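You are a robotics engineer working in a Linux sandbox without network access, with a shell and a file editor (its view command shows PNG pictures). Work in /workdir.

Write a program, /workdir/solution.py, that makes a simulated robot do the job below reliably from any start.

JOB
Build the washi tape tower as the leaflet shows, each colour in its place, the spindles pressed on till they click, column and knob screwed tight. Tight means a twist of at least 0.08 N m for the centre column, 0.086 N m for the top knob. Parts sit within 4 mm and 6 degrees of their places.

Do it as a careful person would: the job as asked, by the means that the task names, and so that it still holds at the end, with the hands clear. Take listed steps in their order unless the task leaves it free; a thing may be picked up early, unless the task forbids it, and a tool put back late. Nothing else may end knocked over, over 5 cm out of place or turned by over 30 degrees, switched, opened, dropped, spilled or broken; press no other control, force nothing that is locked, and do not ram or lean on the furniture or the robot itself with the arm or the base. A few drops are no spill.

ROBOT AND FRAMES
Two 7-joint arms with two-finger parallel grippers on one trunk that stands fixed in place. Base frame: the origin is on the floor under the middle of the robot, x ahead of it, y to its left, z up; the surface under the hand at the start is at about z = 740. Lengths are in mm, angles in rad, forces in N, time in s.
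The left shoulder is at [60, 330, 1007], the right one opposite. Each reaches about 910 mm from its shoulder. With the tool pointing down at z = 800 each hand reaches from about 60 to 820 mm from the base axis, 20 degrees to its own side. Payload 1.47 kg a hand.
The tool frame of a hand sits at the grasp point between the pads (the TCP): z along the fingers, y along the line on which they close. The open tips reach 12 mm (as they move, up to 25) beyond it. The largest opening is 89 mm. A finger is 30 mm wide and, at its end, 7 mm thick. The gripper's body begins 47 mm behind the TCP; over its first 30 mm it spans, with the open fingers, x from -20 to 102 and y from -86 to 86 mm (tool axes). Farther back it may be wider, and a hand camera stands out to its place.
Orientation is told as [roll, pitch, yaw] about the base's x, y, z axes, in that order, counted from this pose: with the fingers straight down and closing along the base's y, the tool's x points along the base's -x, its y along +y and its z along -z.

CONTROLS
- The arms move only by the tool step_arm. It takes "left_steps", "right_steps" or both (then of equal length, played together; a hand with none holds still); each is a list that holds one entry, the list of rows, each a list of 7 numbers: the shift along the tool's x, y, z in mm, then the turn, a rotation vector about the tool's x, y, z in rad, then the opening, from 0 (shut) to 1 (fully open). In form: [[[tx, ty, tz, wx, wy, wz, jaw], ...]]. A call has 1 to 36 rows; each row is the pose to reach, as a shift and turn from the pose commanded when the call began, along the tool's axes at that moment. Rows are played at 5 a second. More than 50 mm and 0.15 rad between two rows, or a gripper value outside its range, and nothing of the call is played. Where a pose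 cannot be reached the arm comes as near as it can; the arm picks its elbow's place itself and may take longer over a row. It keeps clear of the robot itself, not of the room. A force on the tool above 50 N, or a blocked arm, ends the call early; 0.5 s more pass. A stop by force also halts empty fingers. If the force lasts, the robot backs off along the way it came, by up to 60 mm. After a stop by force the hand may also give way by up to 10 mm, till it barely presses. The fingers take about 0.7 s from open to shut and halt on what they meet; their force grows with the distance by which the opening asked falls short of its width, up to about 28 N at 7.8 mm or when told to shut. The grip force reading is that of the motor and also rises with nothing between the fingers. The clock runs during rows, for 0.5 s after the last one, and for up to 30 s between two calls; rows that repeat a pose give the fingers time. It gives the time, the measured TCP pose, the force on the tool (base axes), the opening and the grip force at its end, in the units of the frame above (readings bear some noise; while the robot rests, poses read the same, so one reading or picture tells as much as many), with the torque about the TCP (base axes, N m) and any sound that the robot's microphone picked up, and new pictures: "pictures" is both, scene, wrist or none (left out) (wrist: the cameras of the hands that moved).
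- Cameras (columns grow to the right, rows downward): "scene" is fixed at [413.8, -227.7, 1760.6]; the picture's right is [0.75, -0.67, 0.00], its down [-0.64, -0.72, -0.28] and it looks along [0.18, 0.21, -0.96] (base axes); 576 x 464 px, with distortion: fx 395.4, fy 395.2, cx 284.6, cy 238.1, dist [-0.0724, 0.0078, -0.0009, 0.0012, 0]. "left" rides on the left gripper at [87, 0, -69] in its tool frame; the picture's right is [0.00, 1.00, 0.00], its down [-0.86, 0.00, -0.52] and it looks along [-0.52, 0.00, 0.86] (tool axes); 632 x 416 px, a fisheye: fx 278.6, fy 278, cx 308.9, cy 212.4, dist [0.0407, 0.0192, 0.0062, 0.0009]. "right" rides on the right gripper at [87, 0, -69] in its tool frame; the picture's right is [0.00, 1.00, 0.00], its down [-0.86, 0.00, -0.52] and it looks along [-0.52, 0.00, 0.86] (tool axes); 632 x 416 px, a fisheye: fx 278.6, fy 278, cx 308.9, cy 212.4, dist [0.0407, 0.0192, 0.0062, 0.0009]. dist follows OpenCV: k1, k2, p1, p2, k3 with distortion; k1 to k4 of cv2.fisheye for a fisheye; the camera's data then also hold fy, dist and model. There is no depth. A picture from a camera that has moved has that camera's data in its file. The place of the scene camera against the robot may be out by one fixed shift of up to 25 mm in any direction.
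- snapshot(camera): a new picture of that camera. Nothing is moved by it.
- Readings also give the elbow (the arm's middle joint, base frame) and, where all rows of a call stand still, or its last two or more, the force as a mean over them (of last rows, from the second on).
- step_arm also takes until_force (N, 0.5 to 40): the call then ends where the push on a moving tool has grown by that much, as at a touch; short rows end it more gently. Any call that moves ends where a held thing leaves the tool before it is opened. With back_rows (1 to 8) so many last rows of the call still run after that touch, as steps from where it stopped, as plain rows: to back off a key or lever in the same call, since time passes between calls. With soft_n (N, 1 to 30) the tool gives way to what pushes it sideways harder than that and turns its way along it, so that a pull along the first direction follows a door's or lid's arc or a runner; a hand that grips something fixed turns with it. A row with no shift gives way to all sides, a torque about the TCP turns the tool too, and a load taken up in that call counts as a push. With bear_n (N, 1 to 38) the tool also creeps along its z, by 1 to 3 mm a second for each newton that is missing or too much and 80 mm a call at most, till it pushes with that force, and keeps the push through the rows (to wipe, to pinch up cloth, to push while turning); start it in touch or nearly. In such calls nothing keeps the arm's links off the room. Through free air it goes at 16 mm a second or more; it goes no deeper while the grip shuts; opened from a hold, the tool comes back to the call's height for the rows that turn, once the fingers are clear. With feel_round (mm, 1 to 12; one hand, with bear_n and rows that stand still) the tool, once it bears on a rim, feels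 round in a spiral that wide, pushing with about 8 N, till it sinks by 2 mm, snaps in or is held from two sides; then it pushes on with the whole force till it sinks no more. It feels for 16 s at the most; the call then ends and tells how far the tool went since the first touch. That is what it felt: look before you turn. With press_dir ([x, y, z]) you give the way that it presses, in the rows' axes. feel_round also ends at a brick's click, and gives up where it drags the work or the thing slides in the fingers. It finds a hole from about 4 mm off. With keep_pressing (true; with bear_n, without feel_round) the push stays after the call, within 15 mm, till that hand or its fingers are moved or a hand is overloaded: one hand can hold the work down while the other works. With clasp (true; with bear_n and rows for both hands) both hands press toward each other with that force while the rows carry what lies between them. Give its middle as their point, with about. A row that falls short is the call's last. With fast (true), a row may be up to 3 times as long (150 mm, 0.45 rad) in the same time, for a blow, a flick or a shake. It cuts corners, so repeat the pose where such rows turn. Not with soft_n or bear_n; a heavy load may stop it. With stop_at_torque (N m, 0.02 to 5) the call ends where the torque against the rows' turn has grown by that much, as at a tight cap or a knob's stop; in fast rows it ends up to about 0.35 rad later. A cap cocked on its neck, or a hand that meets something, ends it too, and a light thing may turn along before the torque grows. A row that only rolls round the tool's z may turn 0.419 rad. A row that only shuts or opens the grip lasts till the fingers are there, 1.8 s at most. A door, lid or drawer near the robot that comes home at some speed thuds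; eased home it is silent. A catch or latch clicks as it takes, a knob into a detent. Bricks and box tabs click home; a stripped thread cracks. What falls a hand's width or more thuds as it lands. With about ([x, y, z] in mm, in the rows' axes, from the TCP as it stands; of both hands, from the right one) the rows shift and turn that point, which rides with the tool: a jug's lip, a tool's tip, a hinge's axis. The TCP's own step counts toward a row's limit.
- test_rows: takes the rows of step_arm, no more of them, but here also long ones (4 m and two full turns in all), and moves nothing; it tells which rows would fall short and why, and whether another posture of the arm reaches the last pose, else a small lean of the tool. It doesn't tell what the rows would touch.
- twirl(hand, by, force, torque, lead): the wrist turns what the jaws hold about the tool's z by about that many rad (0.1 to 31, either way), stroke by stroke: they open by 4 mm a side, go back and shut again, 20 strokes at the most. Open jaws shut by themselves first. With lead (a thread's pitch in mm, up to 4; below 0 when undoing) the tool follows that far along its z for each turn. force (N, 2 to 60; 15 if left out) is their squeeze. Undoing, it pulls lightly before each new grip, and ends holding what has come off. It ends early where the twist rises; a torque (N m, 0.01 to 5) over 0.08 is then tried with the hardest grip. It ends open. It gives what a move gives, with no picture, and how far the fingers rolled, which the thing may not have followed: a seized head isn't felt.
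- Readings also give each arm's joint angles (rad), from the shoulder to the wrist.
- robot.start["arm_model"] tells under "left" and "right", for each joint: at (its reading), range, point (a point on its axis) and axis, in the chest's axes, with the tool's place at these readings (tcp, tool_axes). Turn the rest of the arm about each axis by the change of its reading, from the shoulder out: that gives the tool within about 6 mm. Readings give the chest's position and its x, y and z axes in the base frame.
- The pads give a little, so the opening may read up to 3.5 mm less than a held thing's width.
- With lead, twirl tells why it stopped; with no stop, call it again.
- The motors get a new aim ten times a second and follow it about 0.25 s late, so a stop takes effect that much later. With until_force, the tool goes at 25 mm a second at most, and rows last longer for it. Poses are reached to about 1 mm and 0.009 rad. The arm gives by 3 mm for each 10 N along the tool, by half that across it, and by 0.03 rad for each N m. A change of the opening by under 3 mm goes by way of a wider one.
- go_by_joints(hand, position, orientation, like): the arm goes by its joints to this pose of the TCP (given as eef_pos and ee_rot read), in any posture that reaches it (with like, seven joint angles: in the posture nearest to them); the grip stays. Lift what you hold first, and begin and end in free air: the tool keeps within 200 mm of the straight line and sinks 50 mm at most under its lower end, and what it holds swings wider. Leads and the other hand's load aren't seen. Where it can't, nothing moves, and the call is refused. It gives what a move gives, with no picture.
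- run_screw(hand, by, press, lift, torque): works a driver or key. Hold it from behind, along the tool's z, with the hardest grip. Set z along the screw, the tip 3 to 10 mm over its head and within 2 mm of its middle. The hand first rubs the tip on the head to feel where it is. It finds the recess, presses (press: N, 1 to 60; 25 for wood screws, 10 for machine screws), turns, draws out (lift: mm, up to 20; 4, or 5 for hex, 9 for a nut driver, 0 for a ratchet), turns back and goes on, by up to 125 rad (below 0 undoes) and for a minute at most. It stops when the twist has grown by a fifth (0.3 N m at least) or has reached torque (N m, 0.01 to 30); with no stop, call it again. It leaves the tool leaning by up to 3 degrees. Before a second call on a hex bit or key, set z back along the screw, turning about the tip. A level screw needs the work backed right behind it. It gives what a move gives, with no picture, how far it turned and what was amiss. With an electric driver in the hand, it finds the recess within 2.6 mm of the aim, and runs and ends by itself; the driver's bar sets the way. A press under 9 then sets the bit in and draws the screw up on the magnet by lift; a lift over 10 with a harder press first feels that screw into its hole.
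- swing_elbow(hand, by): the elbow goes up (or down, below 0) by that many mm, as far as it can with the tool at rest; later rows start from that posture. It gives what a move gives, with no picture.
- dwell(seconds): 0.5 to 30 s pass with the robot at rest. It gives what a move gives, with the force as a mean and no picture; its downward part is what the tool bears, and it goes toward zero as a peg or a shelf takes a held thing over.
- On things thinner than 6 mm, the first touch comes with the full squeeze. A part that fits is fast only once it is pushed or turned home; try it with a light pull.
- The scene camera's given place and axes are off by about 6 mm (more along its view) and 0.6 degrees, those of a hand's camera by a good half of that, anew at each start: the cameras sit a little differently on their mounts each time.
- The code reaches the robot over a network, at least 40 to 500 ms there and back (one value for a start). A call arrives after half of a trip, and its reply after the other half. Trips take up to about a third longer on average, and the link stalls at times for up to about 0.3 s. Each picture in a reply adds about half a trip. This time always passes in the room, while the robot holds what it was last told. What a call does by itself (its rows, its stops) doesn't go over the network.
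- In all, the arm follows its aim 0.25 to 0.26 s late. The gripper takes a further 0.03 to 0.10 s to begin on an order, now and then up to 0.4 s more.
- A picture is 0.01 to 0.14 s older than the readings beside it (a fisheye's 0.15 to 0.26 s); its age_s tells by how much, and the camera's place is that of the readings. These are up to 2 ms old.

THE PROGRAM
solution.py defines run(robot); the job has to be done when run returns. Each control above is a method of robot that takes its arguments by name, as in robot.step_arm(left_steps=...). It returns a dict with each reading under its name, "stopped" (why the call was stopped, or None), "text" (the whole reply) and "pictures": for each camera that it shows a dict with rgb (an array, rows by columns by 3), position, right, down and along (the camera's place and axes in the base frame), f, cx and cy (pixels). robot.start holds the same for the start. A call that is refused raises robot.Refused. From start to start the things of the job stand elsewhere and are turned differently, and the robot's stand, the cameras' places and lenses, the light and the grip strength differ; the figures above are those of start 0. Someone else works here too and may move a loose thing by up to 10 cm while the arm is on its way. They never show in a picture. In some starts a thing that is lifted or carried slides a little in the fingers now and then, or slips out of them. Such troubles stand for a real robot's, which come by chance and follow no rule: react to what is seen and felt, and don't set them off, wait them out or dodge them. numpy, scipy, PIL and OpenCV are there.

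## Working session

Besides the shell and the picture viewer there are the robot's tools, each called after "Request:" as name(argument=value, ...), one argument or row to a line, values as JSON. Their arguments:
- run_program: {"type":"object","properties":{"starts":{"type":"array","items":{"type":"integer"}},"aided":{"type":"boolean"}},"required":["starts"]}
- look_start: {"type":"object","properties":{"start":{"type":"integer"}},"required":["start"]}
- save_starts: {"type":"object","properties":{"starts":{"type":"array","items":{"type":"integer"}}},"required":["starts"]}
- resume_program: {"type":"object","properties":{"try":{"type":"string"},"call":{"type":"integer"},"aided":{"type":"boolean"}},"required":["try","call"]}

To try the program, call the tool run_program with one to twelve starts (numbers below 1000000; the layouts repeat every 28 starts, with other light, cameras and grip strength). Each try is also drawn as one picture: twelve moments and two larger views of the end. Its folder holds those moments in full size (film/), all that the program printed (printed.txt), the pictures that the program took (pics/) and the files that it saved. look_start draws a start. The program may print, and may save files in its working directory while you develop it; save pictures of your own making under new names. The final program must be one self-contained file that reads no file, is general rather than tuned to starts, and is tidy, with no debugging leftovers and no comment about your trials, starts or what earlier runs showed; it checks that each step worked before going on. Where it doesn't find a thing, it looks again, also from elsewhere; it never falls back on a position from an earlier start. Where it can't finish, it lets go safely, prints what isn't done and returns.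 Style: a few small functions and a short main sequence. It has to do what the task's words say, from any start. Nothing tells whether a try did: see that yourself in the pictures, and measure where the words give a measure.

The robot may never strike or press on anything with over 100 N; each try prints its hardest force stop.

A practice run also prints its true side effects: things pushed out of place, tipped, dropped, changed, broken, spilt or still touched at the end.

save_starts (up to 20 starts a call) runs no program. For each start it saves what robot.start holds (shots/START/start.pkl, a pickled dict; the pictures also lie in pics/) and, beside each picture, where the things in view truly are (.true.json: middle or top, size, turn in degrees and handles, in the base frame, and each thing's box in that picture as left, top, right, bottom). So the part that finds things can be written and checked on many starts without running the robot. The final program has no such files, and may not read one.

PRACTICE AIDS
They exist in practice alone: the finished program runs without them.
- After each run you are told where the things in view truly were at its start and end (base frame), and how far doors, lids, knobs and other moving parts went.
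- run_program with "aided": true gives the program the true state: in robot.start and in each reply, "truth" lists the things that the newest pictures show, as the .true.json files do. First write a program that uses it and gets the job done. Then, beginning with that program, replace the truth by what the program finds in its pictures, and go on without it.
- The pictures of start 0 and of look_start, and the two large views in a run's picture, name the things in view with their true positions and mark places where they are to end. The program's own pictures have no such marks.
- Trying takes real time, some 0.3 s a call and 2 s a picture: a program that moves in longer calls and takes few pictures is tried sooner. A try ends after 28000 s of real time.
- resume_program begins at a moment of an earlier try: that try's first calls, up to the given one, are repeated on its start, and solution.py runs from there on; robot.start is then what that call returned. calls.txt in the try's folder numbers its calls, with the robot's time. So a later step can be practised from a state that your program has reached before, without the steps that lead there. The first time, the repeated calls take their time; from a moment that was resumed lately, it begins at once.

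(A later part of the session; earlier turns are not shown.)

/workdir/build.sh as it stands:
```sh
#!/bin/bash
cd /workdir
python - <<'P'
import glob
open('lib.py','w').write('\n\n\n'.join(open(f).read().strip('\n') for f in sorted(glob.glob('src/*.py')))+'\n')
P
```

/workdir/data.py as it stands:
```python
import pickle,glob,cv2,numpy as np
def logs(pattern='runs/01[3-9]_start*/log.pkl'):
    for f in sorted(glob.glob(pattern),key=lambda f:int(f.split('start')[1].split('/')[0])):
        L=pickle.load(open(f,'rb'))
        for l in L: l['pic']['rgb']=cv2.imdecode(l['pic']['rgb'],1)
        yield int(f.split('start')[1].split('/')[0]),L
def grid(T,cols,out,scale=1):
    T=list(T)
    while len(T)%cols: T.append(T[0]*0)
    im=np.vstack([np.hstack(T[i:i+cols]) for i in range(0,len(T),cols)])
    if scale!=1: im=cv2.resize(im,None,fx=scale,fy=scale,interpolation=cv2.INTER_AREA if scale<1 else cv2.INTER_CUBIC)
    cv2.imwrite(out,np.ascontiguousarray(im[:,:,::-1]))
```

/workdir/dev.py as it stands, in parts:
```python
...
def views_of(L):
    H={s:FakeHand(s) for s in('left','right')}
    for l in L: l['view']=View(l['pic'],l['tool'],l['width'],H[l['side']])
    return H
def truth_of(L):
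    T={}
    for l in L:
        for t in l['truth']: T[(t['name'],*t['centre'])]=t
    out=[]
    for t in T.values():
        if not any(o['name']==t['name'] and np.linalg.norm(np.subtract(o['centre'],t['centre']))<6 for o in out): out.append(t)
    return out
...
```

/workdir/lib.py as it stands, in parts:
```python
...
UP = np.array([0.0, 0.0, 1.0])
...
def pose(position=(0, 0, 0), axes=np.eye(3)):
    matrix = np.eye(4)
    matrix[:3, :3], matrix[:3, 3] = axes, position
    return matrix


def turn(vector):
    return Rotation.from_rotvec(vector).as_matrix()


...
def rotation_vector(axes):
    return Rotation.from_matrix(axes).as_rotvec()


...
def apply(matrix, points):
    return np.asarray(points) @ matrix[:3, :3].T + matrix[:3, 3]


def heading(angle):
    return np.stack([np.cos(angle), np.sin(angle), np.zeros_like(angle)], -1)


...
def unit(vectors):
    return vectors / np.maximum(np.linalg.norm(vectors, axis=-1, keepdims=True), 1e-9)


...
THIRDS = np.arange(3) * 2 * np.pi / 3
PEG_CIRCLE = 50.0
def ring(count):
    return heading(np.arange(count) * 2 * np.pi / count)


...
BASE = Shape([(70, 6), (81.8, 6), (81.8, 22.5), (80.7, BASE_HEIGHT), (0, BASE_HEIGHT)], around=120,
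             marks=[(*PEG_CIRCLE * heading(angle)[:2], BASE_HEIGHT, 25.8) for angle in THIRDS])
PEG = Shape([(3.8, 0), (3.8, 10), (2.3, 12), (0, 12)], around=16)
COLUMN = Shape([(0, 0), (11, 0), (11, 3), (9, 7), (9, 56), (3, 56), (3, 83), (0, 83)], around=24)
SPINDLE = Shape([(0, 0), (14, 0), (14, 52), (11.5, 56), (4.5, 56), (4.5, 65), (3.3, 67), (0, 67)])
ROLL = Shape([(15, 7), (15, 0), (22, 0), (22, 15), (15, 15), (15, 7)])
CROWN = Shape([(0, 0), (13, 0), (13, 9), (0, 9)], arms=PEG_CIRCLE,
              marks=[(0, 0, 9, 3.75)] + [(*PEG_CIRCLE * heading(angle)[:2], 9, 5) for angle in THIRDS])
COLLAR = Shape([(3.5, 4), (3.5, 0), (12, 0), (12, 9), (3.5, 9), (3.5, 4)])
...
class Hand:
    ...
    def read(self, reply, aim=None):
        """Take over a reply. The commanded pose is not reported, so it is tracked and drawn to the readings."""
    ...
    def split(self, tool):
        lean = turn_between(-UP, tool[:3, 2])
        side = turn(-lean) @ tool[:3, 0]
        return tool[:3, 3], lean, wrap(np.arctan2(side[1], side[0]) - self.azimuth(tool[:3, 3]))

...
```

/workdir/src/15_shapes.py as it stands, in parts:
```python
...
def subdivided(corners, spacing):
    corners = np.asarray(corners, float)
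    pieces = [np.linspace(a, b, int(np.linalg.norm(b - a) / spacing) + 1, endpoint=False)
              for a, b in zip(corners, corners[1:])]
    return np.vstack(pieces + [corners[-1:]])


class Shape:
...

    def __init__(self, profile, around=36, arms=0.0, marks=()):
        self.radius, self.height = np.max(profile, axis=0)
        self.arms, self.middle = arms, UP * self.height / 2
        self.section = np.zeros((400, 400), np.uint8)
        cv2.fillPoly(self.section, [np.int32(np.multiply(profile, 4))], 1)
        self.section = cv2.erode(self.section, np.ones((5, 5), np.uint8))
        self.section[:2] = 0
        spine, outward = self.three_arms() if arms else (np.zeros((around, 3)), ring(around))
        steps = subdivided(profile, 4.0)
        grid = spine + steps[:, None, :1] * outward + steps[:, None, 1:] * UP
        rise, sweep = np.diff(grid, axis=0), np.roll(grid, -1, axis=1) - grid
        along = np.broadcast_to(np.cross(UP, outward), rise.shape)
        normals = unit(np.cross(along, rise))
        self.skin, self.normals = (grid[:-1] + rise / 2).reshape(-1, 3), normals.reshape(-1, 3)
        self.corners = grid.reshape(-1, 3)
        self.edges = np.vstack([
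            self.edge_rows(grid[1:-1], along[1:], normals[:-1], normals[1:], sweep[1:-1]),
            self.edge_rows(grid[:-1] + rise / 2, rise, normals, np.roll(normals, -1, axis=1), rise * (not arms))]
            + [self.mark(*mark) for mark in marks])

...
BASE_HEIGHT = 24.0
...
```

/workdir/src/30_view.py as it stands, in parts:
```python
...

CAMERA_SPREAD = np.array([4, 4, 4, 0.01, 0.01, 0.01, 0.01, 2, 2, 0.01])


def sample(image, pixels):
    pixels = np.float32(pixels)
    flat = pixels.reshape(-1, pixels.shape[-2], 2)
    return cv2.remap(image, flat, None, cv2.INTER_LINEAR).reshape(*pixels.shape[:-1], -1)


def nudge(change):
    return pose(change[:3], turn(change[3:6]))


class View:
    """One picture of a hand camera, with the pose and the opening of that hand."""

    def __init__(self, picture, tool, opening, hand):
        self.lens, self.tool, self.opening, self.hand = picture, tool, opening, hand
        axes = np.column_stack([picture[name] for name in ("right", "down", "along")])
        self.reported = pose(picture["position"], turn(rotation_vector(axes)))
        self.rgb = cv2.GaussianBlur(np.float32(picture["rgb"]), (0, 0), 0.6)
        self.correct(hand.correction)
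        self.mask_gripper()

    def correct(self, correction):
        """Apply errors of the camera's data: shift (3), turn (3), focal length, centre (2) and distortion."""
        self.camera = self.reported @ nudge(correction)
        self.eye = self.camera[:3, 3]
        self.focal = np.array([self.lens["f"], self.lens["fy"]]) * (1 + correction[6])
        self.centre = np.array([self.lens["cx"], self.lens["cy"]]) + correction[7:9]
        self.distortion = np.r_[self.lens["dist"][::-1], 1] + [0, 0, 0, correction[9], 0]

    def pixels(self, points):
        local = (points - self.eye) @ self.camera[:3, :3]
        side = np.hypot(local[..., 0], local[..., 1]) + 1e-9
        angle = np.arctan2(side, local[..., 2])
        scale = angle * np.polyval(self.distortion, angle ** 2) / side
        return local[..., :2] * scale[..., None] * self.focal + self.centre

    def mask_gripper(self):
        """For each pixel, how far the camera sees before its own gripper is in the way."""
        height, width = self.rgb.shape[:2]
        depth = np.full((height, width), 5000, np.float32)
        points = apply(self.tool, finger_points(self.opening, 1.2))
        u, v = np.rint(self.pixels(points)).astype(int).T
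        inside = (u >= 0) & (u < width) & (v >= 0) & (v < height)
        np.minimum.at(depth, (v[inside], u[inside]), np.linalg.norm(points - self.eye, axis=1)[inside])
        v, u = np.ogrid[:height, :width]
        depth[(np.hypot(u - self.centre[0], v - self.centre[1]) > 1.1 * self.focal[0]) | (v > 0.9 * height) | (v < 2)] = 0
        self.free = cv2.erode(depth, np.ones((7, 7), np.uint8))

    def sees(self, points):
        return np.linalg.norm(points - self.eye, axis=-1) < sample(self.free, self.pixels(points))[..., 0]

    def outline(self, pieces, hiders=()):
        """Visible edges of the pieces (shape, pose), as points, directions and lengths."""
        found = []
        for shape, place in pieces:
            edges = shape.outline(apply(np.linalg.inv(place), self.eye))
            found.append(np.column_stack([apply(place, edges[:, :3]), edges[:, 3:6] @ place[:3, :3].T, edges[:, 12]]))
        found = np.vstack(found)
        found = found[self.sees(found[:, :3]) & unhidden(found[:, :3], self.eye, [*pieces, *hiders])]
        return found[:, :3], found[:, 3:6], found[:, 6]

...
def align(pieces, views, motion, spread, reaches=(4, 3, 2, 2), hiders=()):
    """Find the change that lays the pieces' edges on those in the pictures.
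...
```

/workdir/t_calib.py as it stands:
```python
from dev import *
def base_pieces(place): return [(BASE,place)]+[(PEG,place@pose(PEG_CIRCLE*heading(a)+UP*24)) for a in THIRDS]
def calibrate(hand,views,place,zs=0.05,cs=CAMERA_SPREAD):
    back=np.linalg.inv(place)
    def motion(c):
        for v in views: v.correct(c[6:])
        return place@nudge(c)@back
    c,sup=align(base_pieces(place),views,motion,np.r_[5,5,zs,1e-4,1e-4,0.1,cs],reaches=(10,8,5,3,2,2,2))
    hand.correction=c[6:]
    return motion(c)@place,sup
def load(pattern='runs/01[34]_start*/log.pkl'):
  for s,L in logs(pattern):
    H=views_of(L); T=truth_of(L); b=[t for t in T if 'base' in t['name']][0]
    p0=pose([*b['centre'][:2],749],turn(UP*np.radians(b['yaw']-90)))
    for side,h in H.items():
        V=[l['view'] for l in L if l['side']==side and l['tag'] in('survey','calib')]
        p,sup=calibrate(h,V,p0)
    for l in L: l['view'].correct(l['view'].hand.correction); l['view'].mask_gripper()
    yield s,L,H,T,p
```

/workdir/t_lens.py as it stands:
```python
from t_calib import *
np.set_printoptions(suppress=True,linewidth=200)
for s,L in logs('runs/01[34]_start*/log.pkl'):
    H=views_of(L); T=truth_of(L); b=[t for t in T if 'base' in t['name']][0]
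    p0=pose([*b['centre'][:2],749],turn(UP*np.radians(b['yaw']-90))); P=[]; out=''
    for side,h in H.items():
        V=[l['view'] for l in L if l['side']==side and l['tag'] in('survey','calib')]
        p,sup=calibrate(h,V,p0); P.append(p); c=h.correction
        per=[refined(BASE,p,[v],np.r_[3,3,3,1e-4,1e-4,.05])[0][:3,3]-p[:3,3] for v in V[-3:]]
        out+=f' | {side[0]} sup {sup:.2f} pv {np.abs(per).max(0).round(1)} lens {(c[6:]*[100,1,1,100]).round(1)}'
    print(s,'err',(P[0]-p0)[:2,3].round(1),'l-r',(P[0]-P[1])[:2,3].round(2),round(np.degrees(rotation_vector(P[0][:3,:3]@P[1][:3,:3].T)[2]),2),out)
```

```bash
cd /workdir && python - <<'E'
s=open('src/30_view.py').read()
s=s.replace('''        axes = np.column_stack([picture[name] for name in ("right", "down", "along")])
        self.reported = pose(picture["position"], turn(rotation_vector(axes)))
''','')
s=s.replace("self.camera = self.reported @ nudge(correction)","self.camera = self.tool @ self.hand.mount @ nudge(correction)")
open('src/30_view.py','w').write(s)
s=open('dev.py').read()
s=s.replace("    for l in L: l['view']","""    for side,h in H.items():
        l=[l for l in L if l['side']==side][0]; p=l['pic']
        h.mount=np.linalg.inv(l['tool'])@pose(p['position'],turn(rotation_vector(np.column_stack([p[n] for n in('right','down','along')]))))
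    for l in L: l['view']""")
open('dev.py','w').write(s)
s=open('t_lens.py').read()
s=s.replace("        p,sup=calibrate(h,V,p0)","        del V[4]\n        p,sup=calibrate(h,V,p0)").replace('V[-3:]','V[-2:]')
open('t_lens.py','w').write(s)
s=open('t_calib.py').read()
s=s.replace("        p,sup=calibrate(h,V,p0)","        del V[4]\n        p,sup=calibrate(h,V,p0)")
open('t_calib.py','w').write(s)
E
./build.sh; python t_lens.py
```

```text
1 err [-0.1  0.3] l-r [-0.06 -0.02] -0.02  | l sup 0.85 pv [0.  0.  0.1] lens [-0.4  0.2 -2.   0.7] | r sup 0.85 pv [0.  0.1 0.2] lens [-0.   0.5 -0.2 -0.1]
2 err [0.2 0.3] l-r [ 0.31 -0.15] 0.17  | l sup 0.75 pv [0.1 0.  0.1] lens [ 0.8  0.6 -1.6  0.1] | r sup 0.88 pv [0.1 0.1 0. ] lens [ 0.3 -0.5  0.4 -0.3]
4 err [-0.3 -0. ] l-r [-0.31 -0.01] -0.17  | l sup 0.79 pv [0.2 0.1 0.2] lens [-0.5  0.1 -0.8  0.5] | r sup 0.88 pv [0.1 0.1 0.1] lens [ 0.1 -0.3 -0.1 -0.1]
5 err [0.3 0.5] l-r [0.26 0.26] 0.19  | l sup 0.86 pv [0.1 0.1 0.2] lens [ 0.2 -0.1 -0.8  0.3] | r sup 0.87 pv [0. 0. 0.] lens [ 0.4 -0.2  1.2 -0.4]
6 err [-0.1 -0.4] l-r [-0.05 -0.62] -0.31  | l sup 0.83 pv [0.  0.1 0. ] lens [-0.4  1.1  2.   0.6] | r sup 0.83 pv [0.1 0.2 0.4] lens [-0.4 -1.3  0.1  0.3]
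8 err [0.7 0.4] l-r [ 0.59 -0.23] -0.01  | l sup 0.79 pv [0.1 0.3 0.3] lens [ 0.  -0.1 -2.   1.1] | r sup 0.74 pv [0.  0.  0.1] lens [-0.   0.6  0.9 -0.2]
9 err [-0.   0.2] l-r [-0.15 -0.34] -0.14  | l sup 0.77 pv [0.  0.1 0.1] lens [ 0.3  1.3 -0.2  0. ] | r sup 0.84 pv [0.  0.  0.1] lens [ 0.1 -2.4 -0.2  0.1]
10 err [0.1 0.1] l-r [ 0.19 -0.42] 0.06  | l sup 0.82 pv [0.1 0.1 0.2] lens [-0.4  2.6 -2.2  0.7] | r sup 0.85 pv [0.1 0.1 0.1] lens [ 0.1  1.3 -3.2  0.1]
12 err [-0.1  0.4] l-r [-0.22 -0.09] -0.03  | l sup 0.82 pv [0.  0.1 0. ] lens [ 0.2 -0.4 -1.1 -0.2] | r sup 0.83 pv [0.  0.1 0.1] lens [ 0.  -1.6 -0.2 -0.1]
19 err [ 0.1 -0.1] l-r [-0.05  0.14] 0.0  | l sup 0.87 pv [0.  0.1 0.1] lens [ 0.2  1.1 -0.9 -0. ] | r sup 0.84 pv [0. 0. 0.] lens [-0.4 -2.1 -0.4  0.1]
21 err [-0.2  0.1] l-r [0.14 0.21] -0.14  | l sup 0.86 pv [0.  0.1 0.1] lens [-0.1 -1.2  0.   0.4] | r sup 0.83 pv [0.  0.1 0.2] lens [-0.2 -1.  -0.9  0.6]
23 err [0.2 0.3] l-r [ 0.21 -0.25] -0.02  | l sup 0.82 pv [0.1 0.2 0.4] lens [-0.4 -0.2 -0.5  0.2] | r sup 0.86 pv [0.  0.1 0.2] lens [ 0.5 -0.9  0.  -0.2]
24 err [-0.1 -0.1] l-r [-0.48 -0.22] -0.1  | l sup 0.79 pv [0. 0. 0.] lens [ 0.7  1.3 -0.2 -0.4] | r sup 0.79 pv [0.1 0.2 0.3] lens [-0.2 -0.  -0.5  0.4]
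```

```bash
cd /workdir && sed -e 's/p,sup=calibrate(h,V,p0)/p,sup=calibrate(h,V,p0,cs=CAMERA_SPREAD*np.r_[[1]*6,[1e-4]*4])/' t_lens.py > t_lens2.py && python t_lens2.py | sed 's/lens \[[^]]*\]//g'
```

```text
1 err [-0.1  0.2] l-r [-0.08 -0.07] -0.14  | l sup 0.83 pv [0.  0.  0.1]  | r sup 0.85 pv [0.  0.  0.1] 
2 err [0.  0.1] l-r [ 0.15 -0.32] -0.04  | l sup 0.72 pv [0.  0.  0.1]  | r sup 0.88 pv [0.1 0.  0.1] 
4 err [-0.4 -0. ] l-r [-0.33 -0.06] -0.21  | l sup 0.78 pv [0.1 0.1 0.2]  | r sup 0.88 pv [0.1 0.1 0.2] 
5 err [0.1 0.4] l-r [0.14 0.18] 0.12  | l sup 0.84 pv [0.1 0.1 0.1]  | r sup 0.86 pv [0.  0.  0.1] 
6 err [-0.1 -0.4] l-r [-0.05 -0.65] -0.17  | l sup 0.81 pv [0.  0.1 0.1]  | r sup 0.82 pv [0.1 0.2 0.4] 
8 err [0.5 0.4] l-r [ 0.41 -0.25] 0.03  | l sup 0.71 pv [0.2 0.3 0.5]  | r sup 0.74 pv [0.  0.  0.1] 
9 err [-0.1  0.2] l-r [-0.17 -0.38] -0.18  | l sup 0.76 pv [0.  0.  0.1]  | r sup 0.83 pv [0.  0.  0.1] 
10 err [0.1 0. ] l-r [ 0.17 -0.49] -0.11  | l sup 0.77 pv [0.  0.1 0.1]  | r sup 0.81 pv [0.1 0.  0. ] 
12 err [-0.1  0.3] l-r [-0.22 -0.13] -0.07  | l sup 0.81 pv [0.1 0.  0. ]  | r sup 0.82 pv [0.1 0.  0.1] 
19 err [ 0.  -0.1] l-r [-0.06  0.11] -0.0  | l sup 0.86 pv [0.  0.  0.1]  | r sup 0.82 pv [0.1 0.  0.1] 
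21 err [-0.1  0.2] l-r [0.2  0.18] -0.21  | l sup 0.83 pv [0.1 0.1 0.2]  | r sup 0.81 pv [0.  0.2 0.4] 
23 err [0.2 0.3] l-r [ 0.22 -0.25] -0.01  | l sup 0.82 pv [0.1 0.2 0.4]  | r sup 0.85 pv [0.1 0.1 0.2] 
24 err [-0.1 -0.1] l-r [-0.41 -0.29] -0.19  | l sup 0.77 pv [0.2 0.  0.2]  | r sup 0.78 pv [0.1 0.1 0.1] 
```

```bash
cd /workdir && python - <<'E'
s=open('src/30_view.py').read()
a=s.index('class View'); b=s.index('    def mask_gripper')
s=s[:a].replace('CAMERA_SPREAD = np.array([4, 4, 4, 0.01, 0.01, 0.01, 0.01, 2, 2, 0.01])\n\n\n','')+'''class View:
    """One picture of a hand camera, with the pose and the opening of that hand."""

    def __init__(self, picture, hand):
        self.lens, self.hand, self.tool, self.opening = picture, hand, hand.pose, hand.width
        self.rgb = cv2.GaussianBlur(np.float32(picture["rgb"]), (0, 0), 0.6)
        self.set_mount(hand.mount)
        self.mask_gripper()

    def set_mount(self, mount):
        self.camera = self.tool @ mount
        self.eye = self.camera[:3, 3]

    def pixels(self, points):
        local = (points - self.eye) @ self.camera[:3, :3]
        side = np.hypot(local[..., 0], local[..., 1]) + 1e-9
        angle = np.arctan2(side, local[..., 2])
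        scale = angle * np.polyval([*self.lens["dist"][::-1], 1], angle ** 2) / side
        return local[..., :2] * scale[..., None] * [self.lens["f"], self.lens["fy"]] + [self.lens["cx"], self.lens["cy"]]

'''+s[b:]
s=s.replace('''np.hypot(u - self.centre[0], v - self.centre[1]) > 1.1 * self.focal[0]''','''np.hypot(u - self.lens["cx"], v - self.lens["cy"]) > 1.1 * self.lens["f"]''')
open('src/30_view.py','w').write(s)
s=open('dev.py').read()
s=s.replace("    for l in L: l['view']=View(l['pic'],l['tool'],l['width'],H[l['side']])","""    for l in L:
        h=H[l['side']]; h.pose=l['tool']; h.width=l['width']; l['view']=View(l['pic'],h)""")
open('dev.py','w').write(s)
E
./build.sh
cat > t_calib.py <<'E'
from dev import *
np.set_printoptions(suppress=True,linewidth=200)
def base_pieces(place): return [(BASE,place)]+[(PEG,place@pose(PEG_CIRCLE*heading(a)+UP*24)) for a in THIRDS]
def calibrate0(hand,views,place):
    back=np.linalg.inv(place); m=hand.mount
    def motion(c):
        for v in views: v.set_mount(m@nudge(c[6:]))
        return place@nudge(c)@back
    c,sup=align(base_pieces(place),views,motion,np.r_[5,5,.05,1e-4,1e-4,0.1,4,4,4,.01,.01,.01],reaches=(10,8,5,3,2,2,2))
    hand.mount=m@nudge(c[6:])
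    return motion(c)@place,sup
def load(pattern='runs/01[34]_start*/log.pkl',only=None):
  done=set()
  for s,L in logs(pattern):
    if s in done or (only and s not in only): continue
    done.add(s)
    H=views_of(L); T=truth_of(L); b=[t for t in T if 'base' in t['name']][0]
    p0=pose([*b['centre'][:2],749],turn(UP*np.radians(b['yaw']-90)))
    for side,h in H.items():
        V=[l['view'] for l in L if l['side']==side and l['tag'] in('survey','calib')]
        del V[4]
        p,sup=calibrate0(h,V,p0)
    for l in L: l['view'].set_mount(l['view'].hand.mount); l['view'].mask_gripper()
    yield s,L,H,T,p
KN={6:(811,57),4:(830,130),9:(667,-339),23:(792,-105),1:(479,-94),2:(655,-349),5:(643,-12),8:(566,-13),10:(641,-438),19:(749,-115),24:(540,-46)}
SH={'new washi roll':ROLL,'three-armed crown':CROWN,'brass collar':COLLAR,'centre column':COLUMN,'tape spindle':SPINDLE}
def true_place(t):
    sh=SH[t['name']]; c=np.array(t['centre']); a=np.radians(t['yaw']-90)
    z=t['foot_top_z'][0]; z=740 if z<744 else 749
    if sh is CROWN: return pose([*(c-12.5*heading(a))[:2],z],turn(UP*a))
    return pose([*c[:2],z])
E
cat > t_col.py <<'E'
from t_calib import *
R=[]
names='red orange yellow green white blue purple pink black'.split()
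for s,L,H,T,p in load():
    full=max((l['truth'] for l in L),key=lambda t:sum('roll' in x['name'] for x in t))
    rolls=[t for t in full if 'roll' in t['name']]
    if len(rolls)<9:
        import json
        rolls=[t for t in json.load(open(glob.glob(f'shots/{s}/pics/*scene.true.json')[0])) if 'roll' in t['name']] if 0 else None
    X,Y=np.meshgrid(np.arange(300,800,8.),np.arange(-480,480,8.)); G=np.stack([X,Y,0*X+740],-1)
    for side,h in H.items():
        W=[]
        for l in L:
            if l['side']!=side: continue
            v=l['view']; c=sample(v.rgb,v.pixels(G))[v.sees(G)]; b=c.sum(1); w=np.median(c[b>np.percentile(b,80)],0); W.append(w); v.white=w
        h.white=np.median(W[:4],0)
        print(s,side[0],h.white.round(),'rel',np.round([w.sum()/h.white.sum() for w in W],2))
    for l in L:
        v=l['view']
        items=[(t['name'].split()[-1],SH[t['name']],true_place(t)) for t in T if t['name'] in SH and 'roll' not in t['name'] and t['tilt']==0]
        if rolls: items+=[(n,ROLL,true_place(t)) for n,t in zip(names,rolls) if t['tilt']==0]
        for n,sh,pl in items:
            m=(sh.normals[:,2]>0.9)&(np.hypot(*sh.skin[:,:2].T)>18) if sh is ROLL else (sh.skin[:,2]<50)
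            P=apply(pl,sh.skin[m]); ok=v.sees(P)&(np.sum(unit(v.eye-P)*(sh.normals[m]@pl[:3,:3].T),1)>0.3)
            if ok.sum()>10 and v.sees(P).mean()>.9: R.append((s,n,l['tag'][:5],np.median(sample(v.rgb,v.pixels(P[ok])[None])[0],0),v.hand.white,v.white))
        for n,P in [('base',apply(p,np.vstack([ring(3)*[-1,-1,1]*50,ring(3)*[-1,-1,1]*65])+UP*24)),('mat',apply(p,ring(20)*110))]+[(n,apply(p,50*heading(a)+ring(8)*17+UP*24)) for n,a in zip(('dgreen','dpurple','dred'),THIRDS)]:
            if v.sees(P).all(): R.append((s,n,l['tag'][:5],np.median(sample(v.rgb,v.pixels(P)[None])[0],0),v.hand.white,v.white))
pickle.dump(R,open('view/col.pkl','wb'))
E
python t_col.py; python -c "
import pickle,numpy as np
np.set_printoptions(suppress=True,linewidth=200)
R=pickle.load(open('/workdir/view/col.pkl','rb'))
for n in sorted({r[1] for r in R}):
    C=np.array([r[3]/r[4] for r in R if r[1]==n]); ch=C/C.sum(1,keepdims=True); l=np.log(C.mean(1))
    print(f'{n:8s}',len(C),'rgb',np.median(C,0).round(2),'r',np.percentile(ch[:,0],[2,50,98]).round(2),'g',np.percentile(ch[:,1],[2,50,98]).round(2),'b',np.percentile(ch[:,2],[2,50,98]).round(2),'L',np.exp(np.percentile(l,[2,50,98])).round(2))
"
```

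```text
1 l [156. 152. 136.] rel [1.02 1.06 0.88 0.98 1.   0.92 0.9  0.95 1.06 1.02 0.98 1.01]
1 r [184. 177. 158.] rel [1.03 0.89 1.12 0.97 0.91 0.93 0.9  1.02 0.92 0.97 0.96 0.87 0.84]
2 l [186. 181. 167.] rel [1.02 1.03 0.9  0.98 1.02 0.95 0.83 1.06 0.9 ]
2 r [185. 177. 164.] rel [0.99 0.92 1.06 1.01 0.9  1.02 1.03 0.95 0.96 1.02 0.87 1.04 0.95 1.05 0.96]
4 l [209. 197. 178.] rel [1.05 0.98 1.02 0.98 0.95 0.92 0.86 1.02 0.96 0.94 0.91 0.9 ]
4 r [213. 196. 178.] rel [1.05 0.86 1.01 0.99 0.84 0.86 0.95 1.06 0.89 0.83 0.92 0.86 0.77]
5 l [231. 217. 200.] rel [1.12 1.01 0.96 0.99 0.95 1.   0.88 1.11 1.08 1.03]
5 r [235. 204. 178.] rel [1.02 0.83 1.04 0.98 0.73 0.85 0.92 0.85 0.83 1.04 0.83 0.83 0.89 0.79]
6 l [222. 215. 206.] rel [1.01 0.99 0.89 1.01 0.95 0.94 0.78 0.88 0.82 0.85 0.92 0.94 0.84]
6 r [224. 220. 208.] rel [1.04 0.88 1.03 0.97 0.85 0.92 0.91 0.91 1.01 0.86 0.84]
8 l [188. 181. 162.] rel [1.04 0.99 0.97 1.01 0.92 1.06 0.82 1.03 1.03 0.96]
8 r [173. 166. 149.] rel [0.97 0.95 1.07 1.02 0.82 0.96 0.93 0.9  0.97 1.   0.84 0.96 0.94 0.98 0.98]
9 l [229. 212. 187.] rel [1.08 0.97 0.91 1.03 0.92 0.94 0.94 0.95 0.93 0.81]
9 r [200. 199. 183.] rel [1.04 0.91 1.   1.   0.86 0.81 0.89 1.   0.88 0.96 0.94 0.96 0.89 0.82]
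10 l [199. 200. 185.] rel [1.2  0.95 0.98 1.02 0.99 0.93 0.88 1.02 1.01 0.83]
10 r [174. 169. 158.] rel [1.1  0.97 1.   0.98 0.88 0.99 1.   0.93 0.89 0.87 1.02 1.   1.06 0.9 ]
12 l [184. 174. 151.] rel [1.13 0.94 0.87 1.06 1.03 1.11 0.99 0.88 1.04 1.07 1.03]
12 r [210. 200. 176.] rel [0.98 0.91 1.02 1.05 0.88 0.91 0.99 0.92 0.96 0.84 0.87 0.95 0.86 0.96]
19 l [215. 199. 175.] rel [1.05 0.97 0.89 1.03 0.95 0.88 0.83 0.93 1.06 0.83 0.89 0.98 0.9  0.66]
19 r [189. 179. 161.] rel [1.01 0.87 1.04 0.99 0.78 0.83 0.92 0.94 0.92 0.95 0.87]
21 l [210. 206. 196.] rel [1.1  1.   0.91 1.   1.1  1.04 0.89 1.09 1.08 0.9 ]
21 r [197. 197. 189.] rel [1.02 0.98 1.14 0.95 0.92 0.98 1.   1.06 1.   1.   1.03 0.86]
23 l [250. 230. 204.] rel [1.07 0.93 0.97 1.03 0.93 1.   0.89 0.95 0.89 0.83]
23 r [190. 182. 170.] rel [1.06 0.91 1.01 0.99 0.92 1.04 0.96 0.91 0.95 0.98 1.   0.95 0.95 0.85]
24 l [174. 174. 165.] rel [1.1  0.89 0.99 1.01 1.1  1.05 0.96 0.92 0.96 1.09 0.9  1.08 1.12 0.78]
24 r [192. 179. 162.] rel [1.05 0.98 0.99 1.01 0.92 0.96 0.97 1.05 1.02 0.98 1.03]
base     146 rgb [0.88 0.77 0.59] r [0.38 0.39 0.4 ] g [0.34 0.34 0.35] b [0.25 0.26 0.28] L [0.6  0.75 0.94]
black    81 rgb [0.37 0.38 0.39] r [0.31 0.33 0.34] g [0.32 0.33 0.34] b [0.33 0.34 0.35] L [0.24 0.38 0.54]
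blue     103 rgb [0.39 0.53 0.81] r [0.19 0.23 0.27] g [0.3  0.3  0.32] b [0.41 0.47 0.51] L [0.47 0.58 0.72]
collar   157 rgb [0.71 0.57 0.24] r [0.37 0.46 0.49] g [0.35 0.38 0.38] b [0.13 0.16 0.26] L [0.33 0.51 1.08]
column   93 rgb [0.29 0.22 0.17] r [0.36 0.43 0.45] g [0.31 0.32 0.33] b [0.23 0.25 0.31] L [0.18 0.23 0.3 ]
crown    88 rgb [0.41 0.32 0.26] r [0.38 0.42 0.43] g [0.32 0.32 0.33] b [0.25 0.26 0.3 ] L [0.26 0.33 0.47]
dgreen   193 rgb [0.3  0.63 0.37] r [0.22 0.23 0.24] g [0.47 0.48 0.5 ] b [0.28 0.29 0.29] L [0.3  0.43 0.55]
dpurple  175 rgb [0.56 0.37 0.8 ] r [0.32 0.33 0.33] g [0.21 0.21 0.22] b [0.45 0.46 0.47] L [0.42 0.57 0.69]
dred     188 rgb [0.88 0.3  0.29] r [0.58 0.6  0.62] g [0.19 0.2  0.21] b [0.19 0.2  0.21] L [0.37 0.49 0.6 ]
green    72 rgb [0.44 0.67 0.5 ] r [0.24 0.27 0.3 ] g [0.38 0.41 0.46] b [0.3  0.31 0.32] L [0.41 0.54 0.75]
mat      56 rgb [0.54 0.59 0.62] r [0.3  0.31 0.32] g [0.33 0.33 0.34] b [0.35 0.36 0.36] L [0.47 0.59 0.69]
orange   111 rgb [0.93 0.64 0.41] r [0.42 0.48 0.52] g [0.31 0.32 0.33] b [0.16 0.21 0.26] L [0.54 0.67 0.84]
pink     84 rgb [0.93 0.69 0.82] r [0.37 0.38 0.4 ] g [0.27 0.28 0.29] b [0.33 0.34 0.34] L [0.67 0.81 0.98]
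purple   123 rgb [0.56 0.43 0.72] r [0.32 0.33 0.34] g [0.22 0.25 0.29] b [0.39 0.42 0.45] L [0.39 0.57 0.7 ]
red      78 rgb [0.8  0.41 0.41] r [0.43 0.49 0.58] g [0.21 0.25 0.28] b [0.21 0.25 0.29] L [0.39 0.55 0.64]
spindle  292 rgb [0.57 0.48 0.36] r [0.39 0.4  0.42] g [0.34 0.34 0.35] b [0.24 0.25 0.27] L [0.34 0.47 0.59]
white    103 rgb [0.99 0.99 1.01] r [0.32 0.33 0.33] g [0.33 0.33 0.33] b [0.33 0.34 0.34] L [0.8  0.99 1.22]
yellow   99 rgb [0.98 0.91 0.51] r [0.38 0.41 0.43] g [0.37 0.38 0.4 ] b [0.17 0.21 0.26] L [0.6  0.8  0.94]
```

```bash
cd /workdir && cat > t_mos.py <<'E'
from t_calib import *
I=[]
X,Y=np.meshgrid(np.arange(1150,150,-3.),np.arange(750,-750,-3.),indexing='ij'); G=np.stack([X,Y,0*X+745],-1)
for s,L,H,T,p in load():
    A=[]
    for l in L:
        if l['tag']!='survey': continue
        v=l['view']; w=np.percentile(v.rgb.reshape(-1,3),90,axis=0); c=sample(v.rgb,v.pixels(G))/w*220; c[~v.sees(G)]=np.nan; A.append(c)
    im=np.clip(np.nan_to_num(np.nanmedian(A,0)),0,255).astype(np.uint8)
    for x in range(200,1150,100): cv2.line(im,(0,(1150-x)//3),(6,(1150-x)//3),(255,0,0)); cv2.putText(im,str(x),(7,(1150-x)//3+4),0,0.3,(255,0,0))
    for y in range(-700,750,100): cv2.line(im,((750-y)//3,0),((750-y)//3,6),(255,0,0)); cv2.putText(im,str(y//100),((750-y)//3-5,16),0,0.3,(255,0,0))
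    cv2.putText(im,str(s),(460,320),0,0.6,(255,255,0),2); I.append(im)
grid(I[:12],3,'view/a.png')
E
python t_mos.py 2>/dev/null
```

```text
(no output)
```

View /workdir/view/a.png

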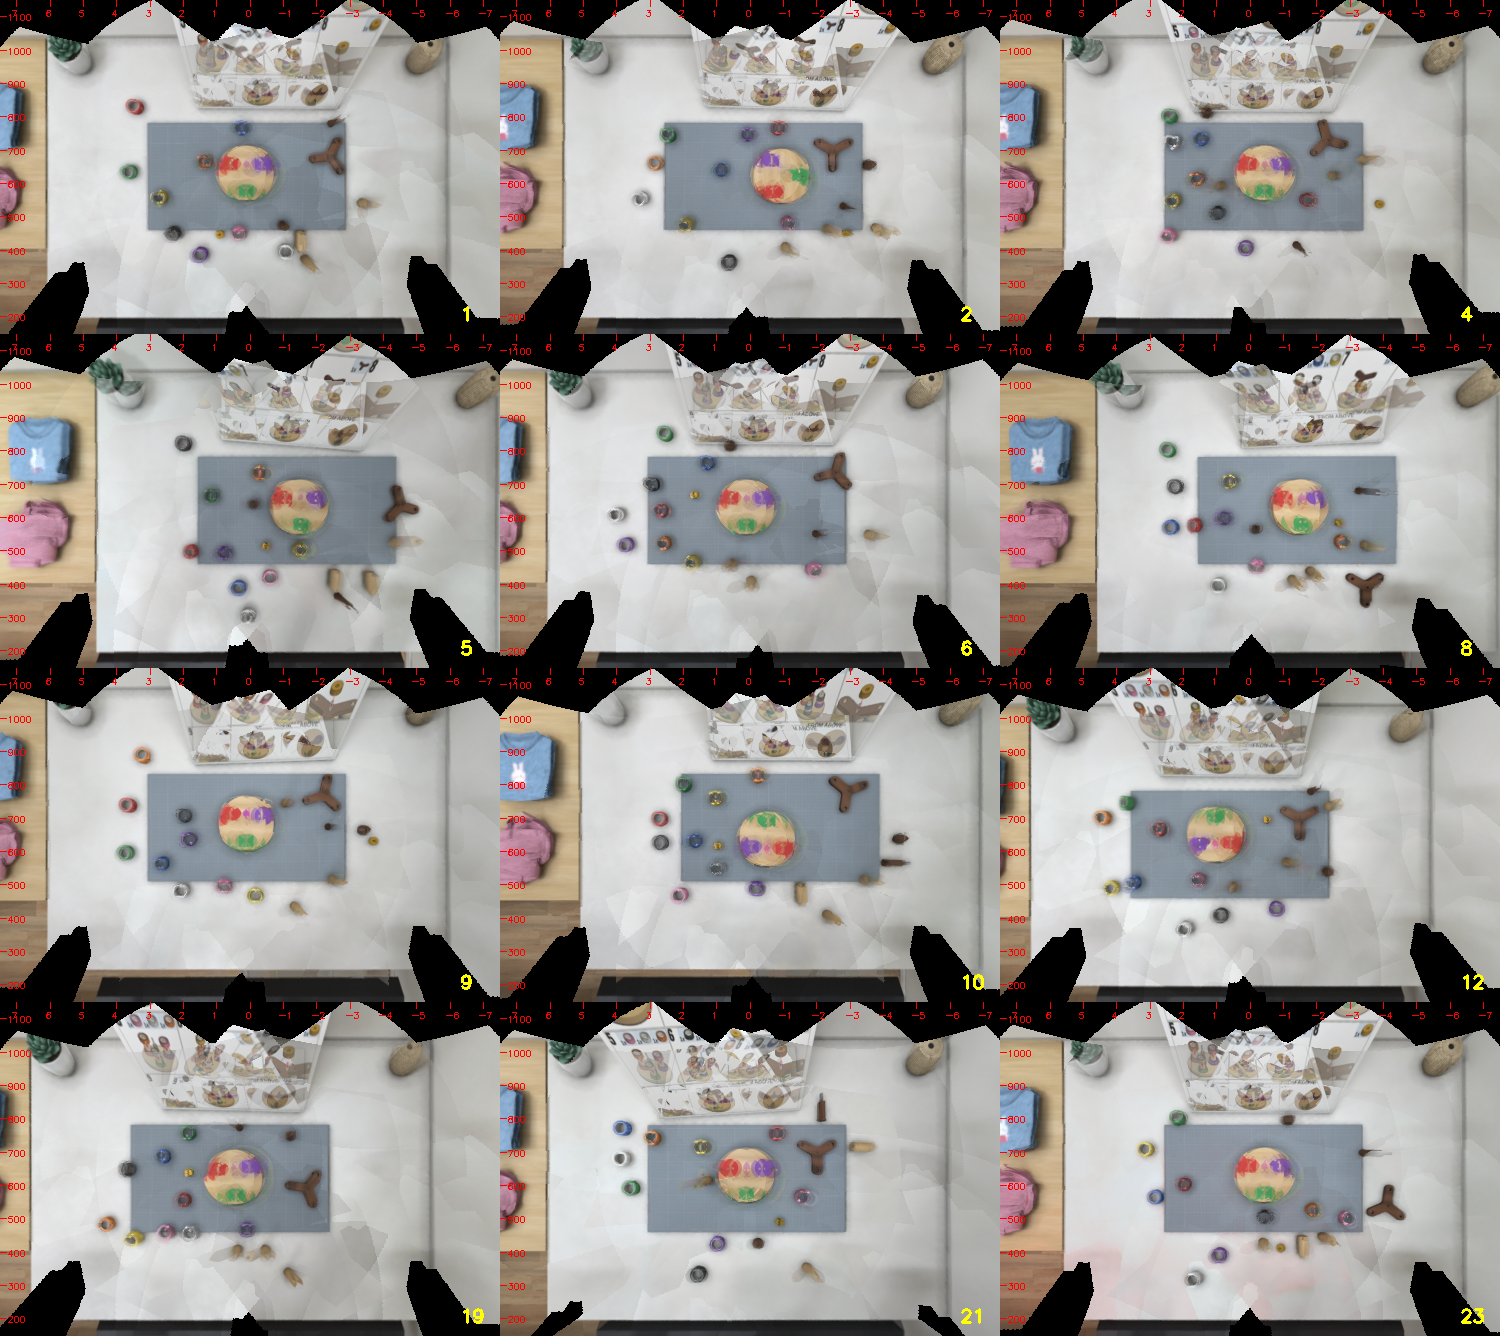

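```bash
cd /workdir
python - <<'E'
s=open('src/30_view.py').read()
s=s.replace('''    def outline(self, pieces''','''    def colours(self, points):
        return sample(self.rgb, self.pixels(points)) / self.hand.white

    def outline(self, pieces''')
open('src/30_view.py','w').write(s)
s=open('src/15_shapes.py').read()
s=s.replace("def __init__(self, profile, around=36, arms=0.0, marks=()):","def __init__(self, profile, around=36, arms=0.0, marks=()):")
open('src/15_shapes.py','w').write(s)
E
cat > src/40_find.py <<'E'
# ---------------------------------------------------------------- finding things

COLOURS = {
    "light wood": (0.66, 0.57, 0.43), "dark wood": (0.36, 0.28, 0.22), "brass": (0.78, 0.63, 0.26),
    "purple": (0.56, 0.40, 0.76), "green": (0.38, 0.66, 0.44), "red": (0.84, 0.35, 0.35),
    "pink": (0.93, 0.67, 0.81), "white": (1.0, 1.0, 1.0), "orange": (0.93, 0.62, 0.36),
    "black": (0.30, 0.30, 0.31), "blue": (0.36, 0.51, 0.82), "yellow": (0.98, 0.90, 0.46), "mat": (0.54, 0.59, 0.62)}
TABLE_TOP, MAT_TOP, LEAFLET_SLOPE, LEAFLET_WIDTH = 740.0, 749.0, np.radians(58), 430.0
CELL, LAYERS = 2.0, np.array([4.0, 8.0, 14.0, 22.0, 36.0, 50.0])


def likeness(colours, name):
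    """How well white-balanced colours (0 to 1) fit a named one; shade and pallor count less than hue."""
    level, wanted = colours.mean(axis=-1) + 1e-3, np.array(COLOURS[name], np.float32)
    tint, wanted_tint = colours / level[..., None] - 1, wanted / wanted.mean() - 1
    strength = np.linalg.norm(wanted_tint)
    along = tint @ unit(wanted_tint)
    across = np.sum(tint ** 2, axis=-1) - along ** 2
    shade = np.log(level / wanted.mean()) / (0.15 if name == "white" else 0.4)
    return np.exp(-0.5 * (across / (0.05 + 0.08 * strength) ** 2 + shade ** 2
                          + ((along - strength) / (0.05 + 0.3 * strength)) ** 2))


def cells_of(low, high, height=0.0):
    x, y = np.meshgrid(np.arange(low[0], high[0], CELL), np.arange(low[1], high[1], CELL), indexing="ij")
    return np.stack([x, y, np.full_like(x, height)], -1)


def table_white(views):
    """The table's colour in these pictures: the brightest fifth of the work area."""
    cells = cells_of((300, -480), (800, 480), TABLE_TOP)[::4, ::4]
    seen = [sample(view.rgb, view.pixels(cells))[view.sees(cells)] for view in views]
    return np.median([np.median(rgb[rgb.sum(1) >= np.percentile(rgb.sum(1), 80)], axis=0) for rgb in seen], axis=0)


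def votes(views, cells, names):
    """For each colour, the share of the pictures that show it at each of these points."""
    total, count = np.zeros((len(names), *cells.shape[:-1]), np.float32), 0.2
    for view in views:
        pixels, seen = np.float32(view.pixels(cells)), view.sees(cells)
        count = count + seen
        for share, name in zip(total, names):
            share += seen * sample(likeness(np.float32(view.rgb / view.hand.white), name), pixels)[..., 0]
    return dict(zip(names, total / np.float32(count)))


def find_mat(views):
    """The near right and the far left corner of the mat."""
    cells = cells_of((300, -600), (950, 600), MAT_TOP)
    mat = votes(views, cells, ["mat"])["mat"] > 0.5
    rows, columns = (np.flatnonzero(share > 0.45 * share.max()) for share in (mat.mean(1), mat.mean(0)))
    return cells[rows[0], columns[0], :2] - 1, cells[rows[-1], columns[-1], :2] + 1


def find_leaflet(views, mat):
    """The pose of the middle of the leaflet's foot: where the pictures agree best on its print."""
    rise = np.array([np.cos(LEAFLET_SLOPE), 0, np.sin(LEAFLET_SLOPE)])
    sheet = np.arange(6, 130, CELL)[:, None, None] * rise + np.arange(-380, 381, CELL)[:, None] * np.array([0, 1, 0])

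    def agreement(place):
        points = apply(place, sheet)
        prints = [view.colours(points).mean(axis=2) for view in views]
        prints = [(grey - cv2.blur(grey, (7, 7))) * view.sees(points) for grey, view in zip(prints, views)]
        return np.mean(np.sum(prints, 0) ** 2 - np.sum(np.square(prints), 0), axis=0)

    places = [pose((mat[1][0] + gap, (mat[0][1] + mat[1][1]) / 2, TABLE_TOP), turn(UP * angle))
              for gap in np.arange(0, 100, 3.0) for angle in np.arange(-0.12, 0.13, 0.02)]
    place = max(places, key=lambda place: agreement(place).sum())
    printed = ndimage.uniform_filter1d(np.sqrt(np.maximum(agreement(place), 0)), int(0.95 * LEAFLET_WIDTH / CELL), mode="constant")
    return place @ pose((0, sheet[0, np.argmax(printed), 1], 0))


def find_base(views):
    """The pose of the base, with its x axis towards the green disc."""
    cells = cells_of((350, -400), (900, 400), MAT_TOP + BASE_HEIGHT)
    discs = [cv2.blur(share, (15, 15)) for share in votes(views, cells, ["green", "purple", "red"]).values()]
    best, found = 0.3, None
    for angle in np.radians(np.arange(0, 360, 3)):
        offsets = np.rint(-PEG_CIRCLE / CELL * heading(angle + THIRDS)[:, :2]).astype(int)
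        score = np.cbrt(np.prod([np.roll(disc, offset, (0, 1)) for disc, offset in zip(discs, offsets)], axis=0))
        if score.max() > best:
            best, found = score.max(), pose(cells.reshape(-1, 3)[score.argmax()] - UP * BASE_HEIGHT, turn(UP * angle))
    return found
E
./build.sh; cat > t_ground.py <<'E'
from t_calib import *
I=[]
for s,L,H,T,p in load():
    V=[l['view'] for l in L if l['tag']=='survey']
    for h in H.values(): h.white=table_white([v for v in V if v.hand is h])
    t=time.time(); mat=find_mat(V); t1=time.time(); lf=find_leaflet([v for v in V if v.tool[0,3]>600],mat); t2=time.time(); b=find_base(V); t3=time.time()
    print(s,mat,mat[1]-mat[0],'leaflet',lf[:2,3].round(),np.degrees(rotation_vector(lf[:3,:3])[2]).round(1),'base',(b-p)[:2,3].round(1),np.degrees(rotation_vector(b[:3,:3]@p[:3,:3].T)[2]).round(1),np.diff([t,t1,t2,t3]).round(1))
    v=V[3 if s%2 else 6]; im=v.lens['rgb'].copy(); rise=np.array([np.cos(LEAFLET_SLOPE),0,np.sin(LEAFLET_SLOPE)])
    P=apply(lf,subdivided([rise*300+[0,215,0],[0,215,0],[0,-215,0],rise*300-[0,215,0]],8))
    (a,b_),(c,d)=mat; P=np.vstack([P,subdivided([[a,b_,749],[a,d,749],[c,d,749],[c,b_,749],[a,b_,749]],10)])
    for q in v.pixels(P): cv2.circle(im,tuple(np.rint(q).astype(int)),1,(255,0,0),-1)
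    I.append(im[::-1,::-1])
grid(I[:12],3,'view/a.png',0.9)
E
python t_ground.py
```

```text
1 (array([ 461., -283.]), array([783., 307.])) [322. 590.] leaflet [819. -46.] 0.0 base [ 2.  -5.3] -0.1 [ 0.8 12.6  1.1]
2 (array([ 461., -333.]), array([783., 257.])) [322. 590.] leaflet [818. -70.] -1.1 base [2.1 5.6] -2.0 [ 0.7 12.2  0.8]
4 (array([ 461., -335.]), array([783., 255.])) [322. 590.] leaflet [810. -34.] 0.0 base [ 2. -5.] -0.0 [ 0.7 11.5  0.9]
5 (array([ 461., -431.]), array([783., 157.])) [322. 588.] leaflet [ 812. -109.] -4.6 base [ 2.  -5.2] 0.1 [ 0.7 11.7  0.9]
6 (array([ 461., -283.]), array([783., 307.])) [322. 590.] leaflet [812. -36.] -1.1 base [ 2.  -5.3] -0.0 [ 0.7 11.3  0.9]
8 (array([ 461., -435.]), array([783., 155.])) [322. 590.] leaflet [ 808. -170.] 2.3 base [ 1.9 -5.6] -0.2 [ 0.7 11.1  0.9]
9 (array([ 511., -283.]), array([833., 307.])) [322. 590.] leaflet [862. -46.] 2.3 base [ 1.9 -5.5] -0.1 [ 0.7 11.4  1. ]
10 (array([ 511., -385.]), array([833., 205.])) [322. 590.] leaflet [ 866. -100.] -1.1 base [0.1 6.5] -0.3 [ 0.7 10.8  0.9]
12 (array([ 461., -233.]), array([783., 357.])) [322. 590.] leaflet [819.  58.] 0.0 base [-2.1  3.5] 0.5 [ 0.7 11.4  0.9]
19 (array([ 461., -235.]), array([783., 355.])) [322. 590.] leaflet [819.  50.] -1.1 base [ 1.9 -5.8] -1.8 [ 0.7 11.1  0.8]
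21 (array([ 461., -285.]), array([783., 307.])) [322. 592.] leaflet [807.  59.] 3.4 base [ 0.3 -5. ] -0.2 [ 0.7 11.   0.8]
23 (array([ 461., -335.]), array([783., 257.])) [322. 592.] leaflet [813. -27.] 0.0 base [ 2.  -5.5] 0.0 [ 0.7 11.8  0.9]
24 (array([ 511., -235.]), array([833., 357.])) [322. 592.] leaflet [860.  59.] 1.1 base [ 1.7 -5.1] -0.1 [ 0.7 11.9  0.9]
```

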